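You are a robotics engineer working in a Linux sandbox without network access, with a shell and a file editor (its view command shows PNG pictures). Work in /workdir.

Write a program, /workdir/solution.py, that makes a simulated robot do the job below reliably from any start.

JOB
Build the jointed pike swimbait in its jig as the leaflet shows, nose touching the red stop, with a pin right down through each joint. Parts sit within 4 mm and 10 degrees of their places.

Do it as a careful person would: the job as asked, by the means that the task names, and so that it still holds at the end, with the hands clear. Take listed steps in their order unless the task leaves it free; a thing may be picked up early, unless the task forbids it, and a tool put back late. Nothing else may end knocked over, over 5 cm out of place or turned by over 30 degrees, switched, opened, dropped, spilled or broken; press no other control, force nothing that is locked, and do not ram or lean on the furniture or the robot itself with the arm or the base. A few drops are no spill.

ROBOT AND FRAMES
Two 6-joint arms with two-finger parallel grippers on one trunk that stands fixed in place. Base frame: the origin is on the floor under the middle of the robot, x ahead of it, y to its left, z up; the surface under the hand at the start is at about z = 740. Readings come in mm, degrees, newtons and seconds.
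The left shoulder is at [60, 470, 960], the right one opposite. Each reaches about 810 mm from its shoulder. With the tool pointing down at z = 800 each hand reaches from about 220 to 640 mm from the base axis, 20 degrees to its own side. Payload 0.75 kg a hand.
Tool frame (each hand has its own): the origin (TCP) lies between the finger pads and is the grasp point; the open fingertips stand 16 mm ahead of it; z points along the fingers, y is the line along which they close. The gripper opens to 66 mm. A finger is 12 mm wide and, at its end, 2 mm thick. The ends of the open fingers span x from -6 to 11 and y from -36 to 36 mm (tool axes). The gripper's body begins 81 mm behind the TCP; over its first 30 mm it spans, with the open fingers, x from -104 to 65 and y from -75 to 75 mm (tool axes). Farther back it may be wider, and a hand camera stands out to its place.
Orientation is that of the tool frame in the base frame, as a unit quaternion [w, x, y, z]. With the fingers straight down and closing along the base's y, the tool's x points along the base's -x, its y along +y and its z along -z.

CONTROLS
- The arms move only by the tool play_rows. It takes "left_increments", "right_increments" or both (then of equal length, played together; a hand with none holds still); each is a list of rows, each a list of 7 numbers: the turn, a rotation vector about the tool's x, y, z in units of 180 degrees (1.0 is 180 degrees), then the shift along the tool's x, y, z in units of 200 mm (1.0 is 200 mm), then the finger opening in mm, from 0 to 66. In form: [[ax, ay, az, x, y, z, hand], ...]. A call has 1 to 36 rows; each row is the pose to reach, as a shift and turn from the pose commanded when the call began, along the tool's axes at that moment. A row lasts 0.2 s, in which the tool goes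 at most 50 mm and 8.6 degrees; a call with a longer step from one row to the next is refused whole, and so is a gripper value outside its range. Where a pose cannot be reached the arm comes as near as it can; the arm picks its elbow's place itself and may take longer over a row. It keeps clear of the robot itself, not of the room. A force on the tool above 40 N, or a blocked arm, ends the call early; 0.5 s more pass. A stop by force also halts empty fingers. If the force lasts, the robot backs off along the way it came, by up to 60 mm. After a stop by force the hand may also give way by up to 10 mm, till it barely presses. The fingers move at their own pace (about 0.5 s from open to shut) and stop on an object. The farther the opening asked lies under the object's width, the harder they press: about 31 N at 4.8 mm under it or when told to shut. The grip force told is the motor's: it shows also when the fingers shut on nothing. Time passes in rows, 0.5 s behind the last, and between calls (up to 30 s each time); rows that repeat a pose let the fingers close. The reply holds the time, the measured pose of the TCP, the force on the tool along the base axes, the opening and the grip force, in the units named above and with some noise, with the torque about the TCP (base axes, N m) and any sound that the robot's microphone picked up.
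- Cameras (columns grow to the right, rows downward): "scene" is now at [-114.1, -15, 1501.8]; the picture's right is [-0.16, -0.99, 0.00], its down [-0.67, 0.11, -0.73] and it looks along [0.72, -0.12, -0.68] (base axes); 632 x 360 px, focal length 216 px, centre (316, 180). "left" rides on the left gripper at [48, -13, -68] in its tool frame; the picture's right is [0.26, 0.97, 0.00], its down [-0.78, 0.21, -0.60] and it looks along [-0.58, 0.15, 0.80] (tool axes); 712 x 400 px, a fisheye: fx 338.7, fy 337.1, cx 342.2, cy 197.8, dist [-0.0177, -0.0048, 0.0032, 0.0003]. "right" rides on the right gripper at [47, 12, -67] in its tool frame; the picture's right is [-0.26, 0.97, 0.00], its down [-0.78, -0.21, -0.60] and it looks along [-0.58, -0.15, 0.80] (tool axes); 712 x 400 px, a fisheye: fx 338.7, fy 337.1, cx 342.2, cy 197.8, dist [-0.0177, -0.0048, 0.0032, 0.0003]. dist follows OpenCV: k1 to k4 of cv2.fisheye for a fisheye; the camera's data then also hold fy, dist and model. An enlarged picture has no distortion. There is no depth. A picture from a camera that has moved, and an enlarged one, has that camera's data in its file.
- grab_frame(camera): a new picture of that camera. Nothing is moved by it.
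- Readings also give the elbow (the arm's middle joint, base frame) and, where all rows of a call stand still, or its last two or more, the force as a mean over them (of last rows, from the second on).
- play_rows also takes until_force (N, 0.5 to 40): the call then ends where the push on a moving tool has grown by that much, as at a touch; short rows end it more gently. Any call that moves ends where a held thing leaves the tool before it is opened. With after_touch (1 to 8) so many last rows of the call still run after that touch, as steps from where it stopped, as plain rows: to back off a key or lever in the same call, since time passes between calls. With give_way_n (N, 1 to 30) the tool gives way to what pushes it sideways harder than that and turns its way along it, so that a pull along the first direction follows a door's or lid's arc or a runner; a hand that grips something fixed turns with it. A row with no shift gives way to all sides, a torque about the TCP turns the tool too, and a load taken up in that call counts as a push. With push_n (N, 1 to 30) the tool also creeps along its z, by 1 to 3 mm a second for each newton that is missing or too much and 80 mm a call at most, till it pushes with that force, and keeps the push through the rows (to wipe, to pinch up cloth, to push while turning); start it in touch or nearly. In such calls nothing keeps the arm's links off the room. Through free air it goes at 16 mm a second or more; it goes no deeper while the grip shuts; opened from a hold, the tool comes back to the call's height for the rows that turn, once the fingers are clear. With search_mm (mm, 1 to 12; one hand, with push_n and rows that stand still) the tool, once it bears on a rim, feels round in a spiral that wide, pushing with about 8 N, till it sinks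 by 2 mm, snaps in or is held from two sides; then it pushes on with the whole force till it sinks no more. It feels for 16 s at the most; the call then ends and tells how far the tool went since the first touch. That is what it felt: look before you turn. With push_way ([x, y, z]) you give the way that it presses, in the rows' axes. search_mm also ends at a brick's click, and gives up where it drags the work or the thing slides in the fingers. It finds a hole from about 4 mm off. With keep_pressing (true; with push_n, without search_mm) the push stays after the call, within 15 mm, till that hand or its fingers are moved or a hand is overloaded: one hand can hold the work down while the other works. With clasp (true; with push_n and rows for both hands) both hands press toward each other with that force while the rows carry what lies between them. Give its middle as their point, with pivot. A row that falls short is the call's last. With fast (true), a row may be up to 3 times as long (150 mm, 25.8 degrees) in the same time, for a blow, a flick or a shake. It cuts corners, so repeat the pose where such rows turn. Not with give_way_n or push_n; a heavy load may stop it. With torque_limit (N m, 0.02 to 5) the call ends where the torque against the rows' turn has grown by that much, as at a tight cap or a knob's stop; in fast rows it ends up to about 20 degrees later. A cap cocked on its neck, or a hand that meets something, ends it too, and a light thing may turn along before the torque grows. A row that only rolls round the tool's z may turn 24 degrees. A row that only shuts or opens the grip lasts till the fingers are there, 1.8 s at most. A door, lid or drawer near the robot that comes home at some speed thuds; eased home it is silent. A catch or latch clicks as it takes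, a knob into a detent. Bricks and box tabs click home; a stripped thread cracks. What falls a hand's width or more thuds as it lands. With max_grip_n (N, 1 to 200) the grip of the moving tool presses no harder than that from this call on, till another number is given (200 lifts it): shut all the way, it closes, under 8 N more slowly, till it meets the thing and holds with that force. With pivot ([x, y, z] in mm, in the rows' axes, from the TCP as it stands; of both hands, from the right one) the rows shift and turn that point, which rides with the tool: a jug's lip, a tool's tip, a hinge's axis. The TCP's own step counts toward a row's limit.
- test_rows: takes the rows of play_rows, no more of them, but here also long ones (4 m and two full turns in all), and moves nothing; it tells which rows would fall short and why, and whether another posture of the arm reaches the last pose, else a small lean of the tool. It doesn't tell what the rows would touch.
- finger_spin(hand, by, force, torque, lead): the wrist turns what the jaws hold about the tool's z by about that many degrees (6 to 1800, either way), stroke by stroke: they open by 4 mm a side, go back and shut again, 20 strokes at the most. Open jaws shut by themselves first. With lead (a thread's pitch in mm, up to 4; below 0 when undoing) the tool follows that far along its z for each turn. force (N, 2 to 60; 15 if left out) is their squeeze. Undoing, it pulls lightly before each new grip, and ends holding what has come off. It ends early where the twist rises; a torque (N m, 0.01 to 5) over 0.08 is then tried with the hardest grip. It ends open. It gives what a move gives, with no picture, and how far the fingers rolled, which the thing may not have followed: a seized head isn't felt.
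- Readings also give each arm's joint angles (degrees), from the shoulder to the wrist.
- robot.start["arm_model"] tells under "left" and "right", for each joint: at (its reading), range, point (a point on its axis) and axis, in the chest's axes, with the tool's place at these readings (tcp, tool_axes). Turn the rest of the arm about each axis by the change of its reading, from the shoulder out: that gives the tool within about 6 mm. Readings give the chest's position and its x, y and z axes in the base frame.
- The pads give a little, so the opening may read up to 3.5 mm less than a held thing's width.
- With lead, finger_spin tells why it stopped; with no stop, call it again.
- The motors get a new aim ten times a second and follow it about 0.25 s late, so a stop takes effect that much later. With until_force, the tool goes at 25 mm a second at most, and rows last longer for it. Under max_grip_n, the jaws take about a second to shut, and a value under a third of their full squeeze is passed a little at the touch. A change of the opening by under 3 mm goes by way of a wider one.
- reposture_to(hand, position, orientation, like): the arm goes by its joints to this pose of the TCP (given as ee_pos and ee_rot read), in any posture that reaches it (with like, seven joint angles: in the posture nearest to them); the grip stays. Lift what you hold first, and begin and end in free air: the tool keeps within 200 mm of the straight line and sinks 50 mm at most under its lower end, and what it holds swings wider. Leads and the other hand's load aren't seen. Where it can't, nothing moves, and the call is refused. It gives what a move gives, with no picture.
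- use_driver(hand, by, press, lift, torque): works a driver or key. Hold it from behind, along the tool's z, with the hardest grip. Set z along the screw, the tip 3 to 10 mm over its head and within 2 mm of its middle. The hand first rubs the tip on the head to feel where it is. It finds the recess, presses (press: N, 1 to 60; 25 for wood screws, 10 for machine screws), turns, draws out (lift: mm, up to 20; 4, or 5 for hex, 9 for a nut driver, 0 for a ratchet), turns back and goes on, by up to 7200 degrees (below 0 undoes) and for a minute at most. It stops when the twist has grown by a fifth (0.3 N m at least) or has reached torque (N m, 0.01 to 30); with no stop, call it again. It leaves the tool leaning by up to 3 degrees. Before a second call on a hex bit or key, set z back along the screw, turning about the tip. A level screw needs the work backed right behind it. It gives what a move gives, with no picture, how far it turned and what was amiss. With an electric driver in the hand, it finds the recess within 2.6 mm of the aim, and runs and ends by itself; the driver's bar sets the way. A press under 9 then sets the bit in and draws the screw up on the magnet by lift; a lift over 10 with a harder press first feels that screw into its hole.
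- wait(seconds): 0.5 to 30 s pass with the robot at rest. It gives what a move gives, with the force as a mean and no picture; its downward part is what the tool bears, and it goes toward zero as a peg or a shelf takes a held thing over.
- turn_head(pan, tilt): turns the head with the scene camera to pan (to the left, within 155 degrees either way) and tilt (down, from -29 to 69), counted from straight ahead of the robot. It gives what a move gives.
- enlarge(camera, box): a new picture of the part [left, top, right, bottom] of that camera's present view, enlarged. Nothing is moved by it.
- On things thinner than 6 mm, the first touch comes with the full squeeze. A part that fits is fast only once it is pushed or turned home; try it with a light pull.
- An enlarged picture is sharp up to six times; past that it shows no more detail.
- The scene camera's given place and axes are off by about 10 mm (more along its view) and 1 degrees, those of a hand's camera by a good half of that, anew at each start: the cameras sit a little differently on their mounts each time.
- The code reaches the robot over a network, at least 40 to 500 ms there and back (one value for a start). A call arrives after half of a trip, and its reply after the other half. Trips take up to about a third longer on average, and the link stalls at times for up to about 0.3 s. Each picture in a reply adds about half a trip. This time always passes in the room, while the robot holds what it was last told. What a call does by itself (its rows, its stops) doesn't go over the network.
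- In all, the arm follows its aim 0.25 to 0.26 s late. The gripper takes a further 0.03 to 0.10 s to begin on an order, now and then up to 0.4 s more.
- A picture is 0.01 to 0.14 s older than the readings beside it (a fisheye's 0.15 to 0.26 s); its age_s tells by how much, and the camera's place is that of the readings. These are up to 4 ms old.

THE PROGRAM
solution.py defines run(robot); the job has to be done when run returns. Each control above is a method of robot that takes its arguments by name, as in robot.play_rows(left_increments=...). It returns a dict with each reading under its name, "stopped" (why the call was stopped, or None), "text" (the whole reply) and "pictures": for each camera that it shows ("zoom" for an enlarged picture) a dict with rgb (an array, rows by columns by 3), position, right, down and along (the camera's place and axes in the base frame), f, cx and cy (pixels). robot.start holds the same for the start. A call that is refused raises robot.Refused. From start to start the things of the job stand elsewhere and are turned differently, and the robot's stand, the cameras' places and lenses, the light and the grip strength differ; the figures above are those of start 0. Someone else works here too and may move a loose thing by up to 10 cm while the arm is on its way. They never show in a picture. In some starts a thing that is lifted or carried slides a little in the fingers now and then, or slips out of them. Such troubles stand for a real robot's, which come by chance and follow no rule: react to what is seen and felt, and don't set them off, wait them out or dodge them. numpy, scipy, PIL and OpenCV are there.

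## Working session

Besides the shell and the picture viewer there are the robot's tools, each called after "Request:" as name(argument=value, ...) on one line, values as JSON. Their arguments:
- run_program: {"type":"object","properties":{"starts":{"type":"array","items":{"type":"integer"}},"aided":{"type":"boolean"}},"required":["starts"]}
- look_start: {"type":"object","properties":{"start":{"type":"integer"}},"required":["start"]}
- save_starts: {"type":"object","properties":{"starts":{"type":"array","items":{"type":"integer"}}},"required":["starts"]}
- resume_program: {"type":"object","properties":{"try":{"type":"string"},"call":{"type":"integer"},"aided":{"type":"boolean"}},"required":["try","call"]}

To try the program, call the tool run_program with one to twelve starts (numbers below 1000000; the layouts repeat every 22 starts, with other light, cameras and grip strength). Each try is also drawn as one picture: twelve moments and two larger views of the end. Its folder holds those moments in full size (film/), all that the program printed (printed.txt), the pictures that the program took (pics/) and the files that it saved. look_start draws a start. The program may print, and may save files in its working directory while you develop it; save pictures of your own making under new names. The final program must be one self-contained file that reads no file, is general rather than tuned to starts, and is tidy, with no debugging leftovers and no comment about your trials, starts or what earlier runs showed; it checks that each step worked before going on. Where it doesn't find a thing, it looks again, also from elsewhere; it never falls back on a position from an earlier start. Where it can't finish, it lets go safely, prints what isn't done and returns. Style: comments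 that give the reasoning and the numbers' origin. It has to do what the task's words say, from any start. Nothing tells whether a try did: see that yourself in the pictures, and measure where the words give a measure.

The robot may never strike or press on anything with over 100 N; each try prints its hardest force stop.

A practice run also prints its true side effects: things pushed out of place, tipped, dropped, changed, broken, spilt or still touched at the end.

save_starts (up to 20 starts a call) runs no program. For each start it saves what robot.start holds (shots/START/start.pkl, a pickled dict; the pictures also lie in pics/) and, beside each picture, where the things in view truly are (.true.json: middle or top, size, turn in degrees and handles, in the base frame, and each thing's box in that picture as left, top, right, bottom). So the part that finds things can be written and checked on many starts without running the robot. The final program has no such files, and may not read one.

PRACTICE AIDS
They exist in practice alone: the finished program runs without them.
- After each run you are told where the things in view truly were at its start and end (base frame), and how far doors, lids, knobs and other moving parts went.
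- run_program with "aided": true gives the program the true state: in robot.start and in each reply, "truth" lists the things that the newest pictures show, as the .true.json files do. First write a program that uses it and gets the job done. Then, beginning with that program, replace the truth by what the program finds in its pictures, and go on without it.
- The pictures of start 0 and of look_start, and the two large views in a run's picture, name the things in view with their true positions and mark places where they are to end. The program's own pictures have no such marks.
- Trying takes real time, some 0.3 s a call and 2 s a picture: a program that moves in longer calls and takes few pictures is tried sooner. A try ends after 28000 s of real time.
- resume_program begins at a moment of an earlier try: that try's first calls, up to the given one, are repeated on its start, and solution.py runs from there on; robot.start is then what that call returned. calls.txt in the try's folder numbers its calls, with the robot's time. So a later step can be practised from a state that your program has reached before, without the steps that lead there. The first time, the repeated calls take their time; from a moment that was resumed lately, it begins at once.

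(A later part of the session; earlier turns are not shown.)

```bash
cd /workdir && ls && wc -l src/*.py && cat src/i_job.py
```

```text
dev
pics
runs
shots
solution.py
src
start0
tr.py
   117 src/a_geometry.py
   182 src/b_shape.py
   142 src/c_parts.py
   258 src/d_vision.py
   390 src/e_arm.py
   143 src/f_find.py
   292 src/g_plan.py
   532 src/h_hands.py
   469 src/i_job.py
  2525 total


# ---------------------------------------------------------------------------------------------
# The job, in the leaflet's order.
# ---------------------------------------------------------------------------------------------

STEPS = ('head', 'chest', 'pin 1', 'belly', 'pin 2', 'tail', 'pin 3', 'tail fin', 'dorsal fin')

# For each part that goes into a hole: its leading point, how far that goes down from the mouth, the
# height over the mouth at which it clears the segment's back, and the height over its seat at which it
# is let go. Pins and the dorsal fin drop the rest of the way; the tail fin hangs out and has to be pushed.
Entry = collections.namedtuple('Entry', 'tip depth hover last')
ENTRIES = {'pin': Entry([0, 0, -PIN_LENGTH], PIN_LENGTH - PIN_HEAD, 8, 13),
           'tail fin': Entry([0, 0, -10.3], 23.3, 5, -4),
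           'dorsal fin': Entry([0, 0, -15], 12.7, 5.5, 0.7)}
# No camera sees well along the closing axis, so after each miss a part is aimed so many mm aside along it.
# Toward the shoulder comes first: from that rim, the hand's drift under pressure carries the part in.
ASIDES = (0, 0.5, 0, 1.2, -0.6, 0.6, 1.8, -1.2)
# Where the parts lie along the channel when the joints' play of up to 3 mm is pushed shut.
CLOSED_UP = {'head': 0.0, 'chest': 61.9, 'belly': 112.3, 'tail': 157.8, 'tail fin': 157.8 + BEAD_SLOT_X}


def nudged(frame):
    """The doubt about a segment that stands in the channel and may have been touched."""
    return slack([1.5, 1.5, 0.2], [1.5, 0.3, 1.5], axes_of(frame))


class Job(Hands):
    def __init__(self, robot):
        super().__init__(robot)
        # A picture that shows too little can leave a fit with nothing to work on; that is a trouble too.
        self.troubles = (Trouble, robot.Refused, ValueError, LookupError, cv2.error)
        self.is_ready = self.is_over = False
        self.faults, self.corrections, self.pushes = ['the fish has not been inspected'], 0, 0
        self.misses = collections.Counter()  # how often each pin or fin has come down beside its hole

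    def host_of(self, name):
        """The segment that a pin or fin goes into."""
        return SEGMENTS[int(name[-1]) - 1] if kind_of(name) == 'pin' else 'tail'

    def place_for(self, name):
        """Where a part belongs, going by where the parts before it have come to lie."""
        bench, parts = self.room.bench.pose, self.room.parts
        if name == 'head':
            return bench
        if name in SEGMENTS:
            ahead = SEGMENTS[SEGMENTS.index(name) - 1]
            x, y, _ = carry(inverse(bench) @ parts[ahead].pose, [HOLE_X[ahead], 0, 20])
            # The eye's play lets each joint come a little back toward the channel's middle.
            return bench @ pose([x - EYE_X, y - np.clip(y, -0.5, 0.5), 0])
        host = self.host_of(name)
        spot = {'pin': [HOLE_X.get(host), 0, SEAT_Z + PIN_HEAD], 'tail fin': [BEAD_SLOT_X, 0, 22.3],
                'dorsal fin': [DORSAL_SLOT_X, 0, 42.3]}[kind_of(name)]
        return parts[host].pose @ pose(spot)

    # ----- measuring the fish

    def on_bench(self, name, point):
        return carry(inverse(self.room.bench.pose) @ self.room.parts[name].pose, point)

    def nose_gap(self):
        return self.on_bench('head', [0, 0, 13])[0]

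    def misfit(self, name):
        """How many mm a segment's eye lies off the hole ahead of it."""
        ahead = SEGMENTS[SEGMENTS.index(name) - 1]
        return norm((self.on_bench(name, [EYE_X, 0, 20]) - self.on_bench(ahead, [HOLE_X[ahead], 0, 20]))[:2])

    def stray(self, name):
        """How many mm a part's middle lies off its place in the straight fish: along, and sideways."""
        centre = SHAPES[name].centre
        return (self.on_bench(name, centre) - centre)[:2] - [CLOSED_UP[name], 0]

    def is_askew(self, name):
        """The job allows 10 degrees, of which the tail fin's sag takes up to 6."""
        return abs((self.on_bench(name, X) - self.on_bench(name, 0 * X))[1]) > np.sin(np.radians(6))

    @contextlib.contextmanager
    def moving_segments(self):
        """While the segments' believed poses change, pins and fins go with them."""
        parts = self.room.parts
        seats = {name: inverse(parts[self.host_of(name)].pose) @ parts[name].pose
                 for name in self.built if name not in SEGMENTS}
        yield [parts[name] for name in self.built if name in SEGMENTS]
        for name, seat in seats.items():
            parts[name].pose = parts[self.host_of(name)].pose @ seat

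    def review(self, views, *others):
        """Fits the fish anew, since its loose segments get nudged."""
        if not self.built:
            return
        along, things, gap, fits = self.room.bench.pose[:3, 0], self.room.things, max(0, self.nose_gap()), []
        with self.moving_segments() as segments:
            for segment in segments:
                segment.doubt = nudged(segment.pose)
            believed = beliefs(*others, *segments, *views)
            # The rails keep the fish within 3 mm sideways, but it slides along the channel as far as the stop.
            for shift in sorted(np.r_[0, np.arange(0, gap + 26, 4) - gap], key=abs):
                for item, (frame, doubt) in believed.items():
                    item.pose, item.doubt = shifted(frame, shift * along * (item in segments)), doubt
                fit(views, [*others, *segments, self.room.bench], beliefs(*believed), 2.5, things)
                fits.append((match(views, segments, things) - 0.05 * bool(shift), beliefs(*believed)))
                if fits[-1][0] > 0.58:
                    break
            for item, (frame, doubt) in max(fits, key=lambda found: found[0])[1].items():
                item.pose, item.doubt = frame, doubt
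            for segment in segments:
                self.refit(views, segment)

    def refit(self, views, segment):
        """When a joint opens, the front of a segment's outline can catch on the rear of the one ahead.
        So one that is in good view and matches poorly is also tried some mm along the channel."""
        things, start = self.room.things, segment.pose
        fits = [(match(views, [segment], things) + 0.08, start)]  # another place has to match clearly better
        if fits[0][0] < 0.72 and sum(view.match(segment, things)[1] for view in views) > 300:
            for shift in (-3, 3, 5):
                segment.pose, segment.doubt = shifted(start, shift * start[:3, 0]), nudged(start)
                fit(views, [segment], beliefs(segment), 1.5, things)
                fits.append((match(views, [segment], things), segment.pose))
        segment.pose = max(fits, key=lambda found: found[0])[1]

    def proud(self, name, views):
        """How many mm a pin or fin stands above its seat; None if it isn't in its hole at all."""
        part, place, things, fits = self.room.parts[name], self.place_for(name), self.room.things, []
        tip, depth, *_ = ENTRIES[kind_of(name)]
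        for height in np.arange(0, depth - 2, 2.5):
            # The tail fin's weight makes it sag in its slot, and it can swing a little to either side.
            # A pin that is only in the fork's upper half can lean any way.
            leans = [np.eye(3)]
            if name == 'tail fin':
                leans = turn(Z, np.array([0, -5, 5])) @ turn(Y, 4)
            elif kind_of(name) == 'pin' and height > 14:
                leans += list(spin(ring(circle(0, 0, np.radians(5), 6), 2, 0)))
            pivot = carry(place, np.add(tip, (height + depth) / 2 * Z))  # halfway down what is in the hole
            for lean in leans:
                part.pose = turned_about(place @ pose(height * Z), axes_of(place) @ lean @ axes_of(place).T, pivot)
                part.doubt = slack([0.4, 0.4, 1.5], 3, lever=part.centre - pivot)
                fit(views, [part], beliefs(part), 2, things)
                fits.append((match(views, [part], things), part.pose))
        for score, part.pose in sorted(fits, key=lambda found: -found[0]):
            # An empty recess has the outline of a pin's head, but not its colour.
            if score > 0.45 and any(tint(view, part, kind_of(name), things) > 0.25 for view in views):
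                return (place_of(part.pose) - place_of(place))[2]
        part.pose = place
        return None

    def inspect(self):
        """Pictures of the fish from two sides, to which its segments are fitted."""
        bench, views = self.room.bench.pose, []
        for arm, across in zip(self.arms, (bench[:3, 0], bench[:3, 1])):
            self.go_see(arm, carry(bench, [[x, 0, 50] for x in (40, 120, 200)]), across)
            views += [self.look(arm, carry(bench, [x, 0, 28]), 150) for x in (55, 185)]
        self.review(views)
        return views

    def check_loose(self, least):
        """Looks with the scene camera whether the segments that have no pin behind them yet still stand
        in the channel. There they match by 0.6 or more, and tipped over by less than 0.5."""
        self.overview()
        view, parts = self.scene_view(carry(self.room.bench.pose, [110, 0, 20]), 440), self.room.parts
        self.review([view])
        for name in list(itertools.takewhile(SEGMENTS.__contains__, self.built[::-1]))[::-1]:
            if view.match(parts[name], self.room.things)[0] < least:
                del self.built[self.built.index(name):], parts[name]
                raise Trouble(f'the {name} has tipped over or been knocked out of its place')

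    def find(self, name):
        if self.built:
            self.check_loose(0.43)  # what has fallen may have struck the fish, or may hide some of it
        super().find(name)

    # ----- the segments

    def add_segment(self, name):
        """Sets a segment down in the channel behind its place and slides it home."""
        # The tongue reaches 12 mm into the fork, and has to come down clear of it.
        run_up = pose([7 if name == 'head' else 20, 0, 0])
        arm = self.fetch(name, Station(self.place_for(name) @ run_up))
        arm.settle(shifted(self.place_for(name) @ run_up, 14 * Z) @ arm.grasp.pose, within=3, height=4)
        view = self.look(arm)
        if self.holds_as_planned(arm, [view]):
            self.review([view])
            if not self.lower(arm, self.place_for(name) @ run_up):
                raise Trouble(f"the {name} doesn't come down into the channel")
            self.built.append(name)
            self.slide_home(name, arm, self.place_for(name))

    def slide(self, name, arm, place):
        """Slides a lightly held part of the fish to a place, at the height that it has, and lets it go."""
        part, along = arm.held, place[:3, 0]
        goal, point = place @ arm.grasp.pose, carry(arm.grip, part.pivot)
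        goal = shifted(goal, (-arm.miss(goal, point)[2] - 0.5) * Z)
        for behind in np.arange(-arm.miss(goal, point) @ along - 6, 1, -6):
            arm.glide(shifted(goal, behind * along), step=2)
        for _ in range(4):
            short, aside, _ = arm.miss(goal, point) @ axes_of(place)
            if short > -1.2 and abs(aside) < 0.8:
                break
            arm.nudge(axes_of(place) @ [0.7 * min(short, 0), 0.7 * aside, 0], point)
        self.let_go(arm, arm.grasp.width)
        if name in SEGMENTS:
            part.pose, part.doubt = place, slack([3, 2, 0.3], [2, 0.5, 3], axes_of(place))
        else:
            part.pose, part = self.place_for(name), self.room.parts[self.host_of(name)]
            part.doubt = slack([1, 2, 0.3], [2, 0.5, 4], axes_of(place))
        view = self.look(arm)
        score = self.track([view], part, 10)
        self.review([view])
        if score < 0.45:
            self.check_loose(0.53)

    def slide_home(self, name, arm, place):
        """Slides a segment along a line through its place, till the fish ahead of it is closed up to the stop."""
        bench = self.room.bench.pose
        with self.moving_segments() as segments:
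            for ahead, segment in zip(SEGMENTS[:SEGMENTS.index(name)], segments):
                segment.pose = shifted(segment.pose, -max(0, self.stray(ahead)[0]) * bench[:3, 0])
        # Pushed hard, a soft arm swerves; so it goes only just beyond the touch.
        along = CLOSED_UP[name] - 0.7 - carry(inverse(bench), place_of(place))[0]
        self.slide(name, arm, shifted(place, along * bench[:3, 0]))

    def hand_at(self, name, grasps, station):
        """The hand that gets most easily at a part of the fish, its grasp and its tool's pose."""
        costs, tools = zip(*(station.rate(self.room, arm, self.room.parts[name], grasps) for arm in self.arms))
        hand, index = np.unravel_index(np.argmin(costs), np.shape(costs))
        if np.isinf(costs[hand][index]):
            raise Trouble(f'no hand can get at the {name} in the jig')
        self.make_room(self.arms[hand], [tools[hand][index], shifted(tools[hand][index], 60 * Z)])
        return self.arms[hand], grasps[index], tools[hand][index]

    def grab(self, name, force):
        """Takes a part of the fish where it lies. Gives the hand, or None if the part was not as believed."""
        station = Station(self.room.parts[name].pose, lever=np.inf if name in SEGMENTS else 15)
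        arm, grasp, tool = self.hand_at(name, GRASPS[name], station)
        return arm if self.take(name, arm, grasp, tool, force=force) else None

    def true_up(self, name, centred=False):
        """Takes a part lightly, and slides it to its place at the joint or in the channel's middle."""
        arm, bench = self.grab(name, LIGHT_GRIP), self.room.bench.pose
        if arm and name in SEGMENTS:
            self.slide_home(name, arm, bench if centred else self.place_for(name))
        elif arm:
            self.slide(name, arm, bench @ pose(self.on_bench(name, [0, 0, 0]) * [1, 0, 1]))

    # ----- the pins and fins

    def sight(self, name, arm, watcher):
        """Measures the held part against the segment that it goes into, with both hands' cameras.
        True if the watching hand shows both of them clearly."""
        part, (tip, depth, *_) = arm.held, ENTRIES[kind_of(name)]
        self.check_hold(arm)
        middle = (part.centre + carry(self.place_for(name), tip) + depth * Z) / 2
        views = [self.look(hand, middle, 100) for hand in (watcher, arm)]
        self.measure_grip(arm, views)
        part.doubt = slack(0.7, 3, lever=part.centre - carry(arm.tool, PADS))
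        self.review(views, part)
        arm.regard(views[1].pose @ inverse(arm.mount))
        arm.learn(views[1])
        host, things = self.room.parts[self.host_of(name)], self.room.things
        return match(views[:1], [part], things) > 0.45 and match(views[:1], [host], things) > 0.55

    def tool_for(self, name, arm, height):
        """The tool's pose that holds the part so many mm straight over its place."""
        place = self.place_for(name)
        if kind_of(name) == 'pin':
            swing = spin(np.cross(arm.held.pose[:3, 2], place[:3, 2]))
            place = pose(place_of(place), swing @ axes_of(arm.held.pose))
        return place @ pose(height * Z) @ arm.grasp.pose

    def tip_of(self, name):
        """Where the leading point of a pin or fin is, from the middle of its hole's mouth."""
        tip, depth, *_ = ENTRIES[kind_of(name)]
        return carry(self.room.parts[name].pose, tip) - carry(self.place_for(name) @ pose(depth * Z), tip)

    def add_insert(self, name):
        """Steers a pin or fin into its hole, while the other hand looks on along the closing axis."""
        kind = kind_of(name)
        tip, depth, hover, _ = ENTRIES[kind]
        place = shifted(self.place_for(name), (6 if kind == 'pin' else 2) * Z)
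        goal = Station(place @ SPINS if kind == 'pin' else place, sights=tip - np.outer([1, 6, 12], Z), lever=15)
        arm = self.fetch(name, goal)
        watcher, mouth, planned = self.room.other_than(arm), carry(self.place_for(name), tip) + depth * Z, arm.grip
        arm.land(self.tool_for(name, arm, depth + hover + 4), carry(arm.grip, tip), 0, tries=1)
        for skip in (0, 4, 15):
            self.go_see(watcher, mouth + np.outer([5, 25, 50], Z), np.cross(Z, arm.tool[:3, 1]), skip)
            if self.sight(name, arm, watcher):
                break
        else:
            raise Trouble(f"the {name} and its hole can't be made out")
        for _ in range(12):
            if angle_of(planned[:3, 2], arm.grip[:3, 2]) > 10:
                return arm.glide(shifted(arm.tool, 30 * Z))  # it has swung in the fingers: plan anew
            across = unit(arm.tool[:3, 1] * [1, 1, 0])
            aside = -ASIDES[self.misses[name] % len(ASIDES)] * across * np.sign(across @ arm.outward_at(arm.tool))
            arm.land(shifted(self.tool_for(name, arm, depth + hover), aside), carry(arm.grip, tip), 0.8)
            if self.sight(name, arm, watcher) and norm((self.tip_of(name) - aside)[:2]) < 1.0:
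                if self.enter(name, arm, watcher, aside):
                    self.built.append(name)
                    self.let_go(arm, arm.grasp.width)
                    return self.seat(name, watcher)
                self.misses[name] += 1
        raise Trouble(f"the {name} doesn't find its hole")

    def enter(self, name, arm, watcher, aside):
        """Lets the part down into its hole; True if it is in so far that it stays there when let go."""
        tip, depth, *_ = ENTRIES[kind_of(name)]
        # Under load the hand gives way by up to 3 mm unread, so by the readings it takes more to be in.
        if not arm.sink(shifted(self.tool_for(name, arm, depth - 7), aside), carry(arm.grip, tip)):
            # The back slopes, so a slot's rear rim lies 2 mm under the middle of its mouth.
            if not self.sight(name, arm, watcher) or self.tip_of(name)[2] > -2.5 or norm(self.tip_of(name)[:2]) > 1.5:
                return False
        self.push_home(name, arm)
        return self.tip_of(name)[2] < -8

    def push_home(self, name, arm):
        arm.sink(self.tool_for(name, arm, ENTRIES[kind_of(name)].last), force=7, step=5)

    def seat(self, name, watcher):
        """Checks that a pin or fin is right down. If not, a fin is pushed home; a pin is pressed, and
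        the joint is trued up, by turns."""
        for tries in range(4):
            if tries:
                self.go_see(watcher, place_of(self.place_for(name)) + np.outer([5, 25], Z), self.room.bench.pose[:3, 0])
            view = self.look(watcher, place_of(self.place_for(name)), 100)
            self.review([view])
            proud = self.proud(name, [view])
            if proud is None and tries:
                self.built.remove(name)
                del self.room.parts[name]
                raise Trouble(f'the {name} is not in its hole')
            if proud is None:
                continue
            if proud < 2.5:
                return
            if kind_of(name) != 'pin':
                arm = self.grab(name, 200)
                if arm:
                    self.push_home(name, arm)
                    self.let_go(arm, arm.grasp.width)
            elif (proud > 17) == (tries % 2 == 0):  # a pin that stands this high rests on the tongue, beside the eye
                self.true_up(SEGMENTS[int(name[-1])])
            else:
                self.press(name)

    def has_dropped_in(self, name):
        """Whether a pin or fin that has gone missing has fallen into its hole. From one side alone,
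        a fin that stands beside the fish looks as if it had."""
        for arm in self.arms:
            self.park(arm)
        views = self.inspect()
        self.room.parts[name] = Thing(SHAPES[kind_of(name)], self.place_for(name))
        if self.proud(name, views) is None:
            del self.room.parts[name]
            return False
        self.built.append(name)
        self.seat(name, self.arms[0])
        return True

    def press(self, name):
        """Presses a pin down with the tips of the shut fingers."""
        part, tips_on_head = self.room.parts[name], grasps_at([0, 0, 0], 18, Y, 0, range(-25, 30, 5))
        arm, _, tool = self.hand_at(name, tips_on_head, Station(part.pose @ SPINS))
        arm.opening = 0
        self.travel(arm, shifted(tool, 45 * Z))
        self.look(arm)
        arm.land(shifted(tool, 3 * Z), PADS, 1.2)
        arm.sink(shifted(tool, place_of(self.place_for(name)) - place_of(part.pose) - 5 * Z), force=7, step=4)
        arm.glide(shifted(arm.tool, 55 * Z), step=12)

    # ----- the whole

    def begin(self):
        self.room = None
        for arm in self.arms:
            self.park(arm)
        self.survey(self.find_room())
        for arm in reversed(self.arms):
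            self.prepare(arm)
            if arm.side == 'right':
                self.park(arm)
        self.is_ready = True

    def step(self, name):
        if name == 'begin':
            return self.begin()
        if name == 'finish':
            return self.finish()
        if name in SEGMENTS:
            return self.add_segment(name)
        if name not in self.room.parts and self.has_dropped_in(name):
            return
        if kind_of(name) == 'pin' and not self.holder_of(name):
            # A pin's point finds the eye from 2.2 mm off.
            behind = SEGMENTS[int(name[-1])]
            for _ in range(3):
                if self.misfit(behind) > 1.7:
                    self.true_up(behind)
        self.add_insert(name)

    def finish(self):
        """Inspects the fish and sets one thing right; self.faults tells what the inspection showed."""
        views = self.inspect()
        heights = {name: self.proud(name, views) for name in STEPS if name not in SEGMENTS}
        standing = [name for name, height in heights.items() if height is None or height > 2.5]
        # The job allows 4 mm, and these measures are good to about 1 mm.
        astray = [name for name in CLOSED_UP if norm(self.stray(name)) > 2.6 or self.is_askew(name)]
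        # A nose that touches the stop measures as up to 0.8 mm off it, and through some lenses up to 1.2.
        is_off_stop = self.nose_gap() > 0.8 + 0.2 * min(self.pushes, 2)
        self.faults = [f'the {name} is not right down' for name in standing]
        self.faults += [f'the {name} lies askew or off its place' for name in astray]
        self.faults += ['the nose is off the stop'] * int(is_off_stop)
        self.corrections += 1
        if not self.faults or self.corrections > 12:
            self.is_over = True
        elif standing:
            self.seat(standing[0], self.arms[0])
        elif is_off_stop or self.stray('belly')[0] > 1.5:
            self.pushes += 1
            self.true_up('belly', centred=True)  # pushed from farther back, the tail swings out
        elif astray[0] in ('tail', 'tail fin'):
            # The tail is swung to the middle by its fin, where the hand's errors count least.
            sideways = abs(self.stray('tail fin')[1]) > max(1.5, self.stray('tail')[0]) or self.is_askew('tail fin')
            self.true_up('tail fin' if sideways else 'tail', centred=True)
        else:
            self.true_up(astray[0], centred=True)

    def recover(self):
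        """After a trouble: notes what has slipped, lets go of the fish and draws both hands clear.
        A part that gives trouble again and again is probably not held as believed, and is put down."""
        for arm in self.arms if self.room else ():
            with contextlib.suppress(*self.troubles):
                self.check_hold(arm)
            with contextlib.suppress(*self.troubles):
                is_borne = arm.held and arm.held in (*self.anchors, self.room.other_than(arm).held)
                is_low = arm.held and arm.held.centre[2] < CHANNEL_Z + 110
                if is_borne or (not arm.held and arm.width < 10):
                    self.let_go(arm, arm.width)
                elif is_low or self.room.gaps(*arm.balls(arm.tool, arm.width), [arm.held]) < 25:
                    arm.glide(shifted(arm.tool, 50 * Z))
                arm.setbacks += 1
                if arm.held and arm.setbacks >= (2 if self.name_of(arm.held) in SEGMENTS else 4):
                    self.put_down(arm)

    def work(self):
        """Does the next thing that is to be done, till all is done or one thing has failed too often."""
        tries = collections.Counter()
        while not self.is_over:
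            name = next((name for name in STEPS if name not in self.built), 'finish') if self.is_ready else 'begin'
            tries[name] += 1
            if tries[name] > (18 if name == 'finish' else 12):
                break
            try:
                self.step(name)
            except self.troubles as trouble:
                print(f'{name}: {trouble}')
                tries[name] += 3 * isinstance(trouble, Missing)  # three whole searches are enough
                self.recover()
        for arm in 2 * self.arms:  # at first one hand may be in the other's way
            with contextlib.suppress(*self.troubles):
                if arm.held:
                    self.put_down(arm)
            with contextlib.suppress(*self.troubles):
                self.park(arm)
        faults = [f'the {name} is not in' for name in STEPS if name not in self.built] or self.faults
        print('Not done: ' + '; '.join(faults) + '.' if faults else 'The swimbait is built.')


def run(robot):
    Job(robot).work()
```

```bash
cd /workdir && cat dev/lg.sh && cat dev/sub.py && wc -l runs/038_start159/log.txt && grep -n -i -E "tail fin|TROUBLE|proud" runs/038_start159/log.txt | cut -c1-170 | head -70
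```

```text
#!/bin/bash
# dev/lg.sh RUN from to [extra grep -v pattern]
awk -v a=$2 -v b=$3 '($1+0>=a && $1+0<=b) || $1+0==0' /workdir/runs/$1/log.txt | grep -v "align pic\|^    \+[a-z~^]\|^  File\|${4:-zzzz}" | cut -c1-${W:-175}
def sub(f,a,b):
    f='/workdir/'+f; s=open(f).read(); assert s.count(a)==1,(f,s.count(a),a); open(f,'w').write(s.replace(a,b))
def between(f,a,z,b):
    """replaces from the start of a up to (not including) z"""
    f='/workdir/'+f; s=open(f).read(); assert s.count(a)==1,(f,s.count(a),a); i=s.index(a); j=s.index(z,i+len(a)) if z else len(s); open(f,'w').write(s[:i]+b+s[j:])
786 runs/038_start159/log.txt
1:   0    0.0 WILL DROP ('tail fin',)
140: 154  309.4 PROUD pin 1 -0.3 [30] 0.71 [67.3 -1.7 46.1] r[-0.9  0.5 -0.4]
216: 237  443.6 PROUD pin 2 22.7 [44] 0.79 [115.2   2.6  69.7] r[-5.6 -4.5 -0.2]
239: 257  478.9 PROUD pin 2 -0.3 [49] 0.72 [118.4   1.   46.7] r[-0.9  0.   0.5]
314: 325  601.0 PROUD pin 3 -0.4 [63] 0.70 [162.6  -1.2  46.7] r[-0.2 -0.3 -0.6]
315: 325  601.0 === CHECKPOINT tail fin real 934 cpu 70
317: 325  601.0 take tail fin left at [-0.5  0.   7. ] tilt 35 camera up
320: 328  614.3 track tail fin pics [64] 0.88 [ 76.2 115.5   4.9] r[-1.8  0.9 -0.7] moved [ 0.7  0.9 -0.   0.9  1.8 -0.7]
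324: 330  616.9 track tail fin pics [65] 0.84 [ 76.2 115.9   5.3] r[ 0.1  1.9 -0.4] moved [ 0.6 -0.  -0.1  1.  -1.9  0.2]
339: 346  648.1 take tail fin right at [24.  0.  2.] tilt 30 camera down
343: 349  653.2 grip tail fin pics [67, 68] 0.79 moved (tool axes) [-1.1 -0.3  1.2 -1.9 -2.6 -1.7]
348: 352  657.2 grip tail fin pics [69, 70] 0.78 moved (tool axes) [-0.3  0.   0.5 -0.2  0.8 -0.1]
359: 361  675.5 DROP tail fin [205.6  -7.   68.2] r[ 0.5 -0.3 -0.9]
362: 364  681.3 TROUBLE the tail fin has slipped out of the right hand
365: 367  686.3 === CHECKPOINT tail fin real 1046 cpu 82
375: 377  706.6 PROUD tail fin None [73, 74, 76, 77] 0.11 [205.1  -1.8  22.5] r[-0.3 -0.3 -0.7]
377: 381  721.3 FIND tail fin
378: 381  721.3 TRUE tail fin [227. -49.  -8.] y13 t126;
381: 384  721.3 identify [82] [203.4 -44.9 -14.3] r[ 0.46 tail fin centre [201.7 -62.7  13. ] yaw 123 tilt 45
386: 392  746.4 identify [87] [203.5 -45.4 -14.3] r[ 0.43 tail fin centre [206.3 -66.5   2.5] yaw -76 tilt 38
391: 398  762.4 identify [91, 89] [235.  -41.2  17.8] r[ 0.57 tail fin centre [224.5 -46.2  -7.8] yaw 10 tilt 47
392: 398  762.4 FOUND tail fin [224.5 -46.2  -7.8]
393: 398  762.4 TRUE tail fin [227. -49.  -8.] y13 t126;
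394: 398  762.4 take tail fin right at [14.  0.  0.] tilt 20 camera up
397: 401  793.1 track tail fin pics [92] 0.65 [199.1 -50.6 -12. ] r[-44.7 -12.8   5. ] moved [-0.1 -0.4  0.2 -0.2 -0.7 -0.5]
401: 403  795.7 track tail fin pics [93] 0.59 [198.9 -51.2 -12.1] r[-44.3 -12.9   5.3] moved [-0.5  0.2 -0.1  0.1 -0.4  0.3]
409: 413  809.5 TROUBLE the right hand doesn't get at the tail fin
411: 414  811.8 === CHECKPOINT tail fin real 1247 cpu 124
413: 414  811.8 take tail fin right at [14.  0.  0.] tilt 21 camera down
416: 417  832.9 track tail fin pics [94] 0.61 [199.6 -49.8 -12.3] r[-43.8 -15.2   5.4] moved [ 1.8 -0.5  0.7 -2.  -0.5  1. ]
421: 420  837.0 track tail fin pics [95] 0.65 [199.9 -49.7 -12.4] r[-44.4 -14.8   4.5] moved [-0.3 -0.4 -0.  -0.1  0.5 -1. ]
429: 427  847.2 TROUBLE the right hand doesn't get at the tail fin
431: 428  849.5 === CHECKPOINT tail fin real 1331 cpu 138
433: 428  849.5 take tail fin right at [14.  0.  0.] tilt 22 camera up
436: 430  866.3 track tail fin pics [96] 0.55 [197.6 -48.6 -12.3] r[-44.  -15.7   4.4] moved [ 1.1  2.5  0.5 -0.8 -0.4  0.3]
440: 433  870.2 track tail fin pics [97] 0.61 [197.3 -48.2 -12. ] r[-44.1 -14.9   3.1] moved [-0.2  0.1  0.1  0.3 -0.1 -1.5]
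449: 445  886.7 TROUBLE the right hand doesn't get at the tail fin
451: 446  889.0 === CHECKPOINT tail fin real 1406 cpu 154
453: 446  889.0 take tail fin right at [14.  0.  0.] tilt 27 camera up
456: 448  905.6 track tail fin pics [98] 0.58 [195.1 -45.2 -11.4] r[-44.1 -14.5   3.1] moved [ 2.9  2.3  0.4  0.4  0.1 -0.1]
460: 450  908.1 track tail fin pics [99] 0.62 [194.6 -45.  -10.7] r[-44.5 -13.3   3.3] moved [ 0.1  0.4  0.2  1.1  0.4 -0.3]
468: 459  922.1 TROUBLE the fingers shut to 2.7 mm instead of on the tail fin
469: 459  922.1 === CHECKPOINT tail fin real 1485 cpu 169
471: 459  922.1 TROUBLE no hand can bring the tail fin to its place
472: 459  922.1 === CHECKPOINT tail fin real 1511 cpu 183
488: 468  953.3 PROUD tail fin None [101, 102, 104, 105] 0.17 [207.   -2.5  22.7] r[-2.6 -0.3 -1.6]
490: 472  974.3 FIND tail fin
491: 472  974.3 TRUE tail fin [224. -58. -15.] y26 t90;
494: 475  974.3 identify [110] [224.  -39.  -14.3] r[ 0.70 tail fin centre [223.2 -47.4  -4. ] yaw 38 tilt 72
503: 481  997.3 identify [112, 114] [226.7 -43.4  -5.9] r[ 0.68 tail fin centre [222.9 -41.4 -14.3] yaw 38 tilt 85
504: 481  997.3 FOUND tail fin [222.9 -41.4 -14.3]
505: 481  997.3 TRUE tail fin [224. -58. -15.] y26 t90;
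506: 482 1025.7 take tail fin left at [14.  0.  0.] tilt 39 camera up
510: 485 1033.9 track tail fin pics [115] 0.74 [201.2 -59.3 -12.8] r[82.  32.6 27.4] moved [-1.4  1.1 -0.5  3.2  0.3  0.2]
515: 487 1036.7 track tail fin pics [116] 0.75 [200.8 -59.6 -12.2] r[82.4 33.6 26.6] moved [-0.3  0.4  0.2  1.2 -0.1 -0. ]
525: 501 1078.3 take tail fin right at [34.  0.  3.] tilt 45 camera up
531: 504 1083.6 grip tail fin pics [118, 119] 0.71 moved (tool axes) [ 1.2  0.4  1.4 -0.9  2.7 -2.3]
538: 507 1088.9 grip tail fin pics [120, 121] 0.68 moved (tool axes) [-0.4 -0.1  0.8 -1.1  3.5 -0.3]
556: 527 1124.1 grip tail fin pics [124, 125] 0.74 moved (tool axes) [ 0.  -0.2 -0.2  2.4 -4.2  1.8]
557: 527 1124.1 SIGHT tail fin False [124, 125] tip [ 0.3 -0.4 18.1] axis [-2.6  2. ] host [157.9   2.1   0.2] r[ 0.9 -0.4 -4.5] ['0.65', '0.70', '0.13', '0.25']
564: 531 1134.4 grip tail fin pics [127, 128] 0.73 moved (tool axes) [ 0.1 -0.5  1.6  0.3  0.7  1.3]
565: 531 1134.4 SIGHT tail fin False [127, 128] tip [ 0.2 -0.2 15.5] axis [-2.3  3.4] host [157.9   1.5   0.2] r[ 0.  -0.3 -6. ] ['0.73', '0.77', '0.20', '0.29']
572: 535 1143.7 grip tail fin pics [130, 131] 0.73 moved (tool axes) [ 1.7  0.2 -1.   0.  -0.4 -0.4]
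573: 535 1143.7 SIGHT tail fin False [130, 131] tip [ 2.  -0.8 16.9] axis [-2.8  3.2] host [156.5   2.2   0.2] r[ 2.6 -0.4 -4.4] ['0.66', '0.79', '0.19', '0.26']
574: 535 1143.7 TROUBLE the tail fin and its hole can't be made out
576: 536 1153.6 === CHECKPOINT tail fin real 1901 cpu 268
577: 536 1153.6 TRUTH head [38. -9. 22.] y1 t15; chest seg [93.  2. 23.] y1 t23; belly seg [140.  11.  23.] y2 t32; tail segm [184.  20.  20.] y4 t40; tail fin [234. -18.
587: 543 1164.5 grip tail fin pics [134, 135] 0.76 moved (tool axes) [-0.3 -0.1  0.6  0.  -0.1  0.2]
588: 543 1164.5 SIGHT tail fin False [134, 135] tip [ 0.2  2.1 22.8] axis [ 0.6 -3.4] host [152.8  -1.6  -0.1] r[ 3.9 -0.6  0.6] ['0.64', '0.79', '0.14', '0.38']
595: 547 1174.2 grip tail fin pics [137, 138] 0.72 moved (tool axes) [ 0.7 -0.   0.2  0.2  0.3  0.3]
```

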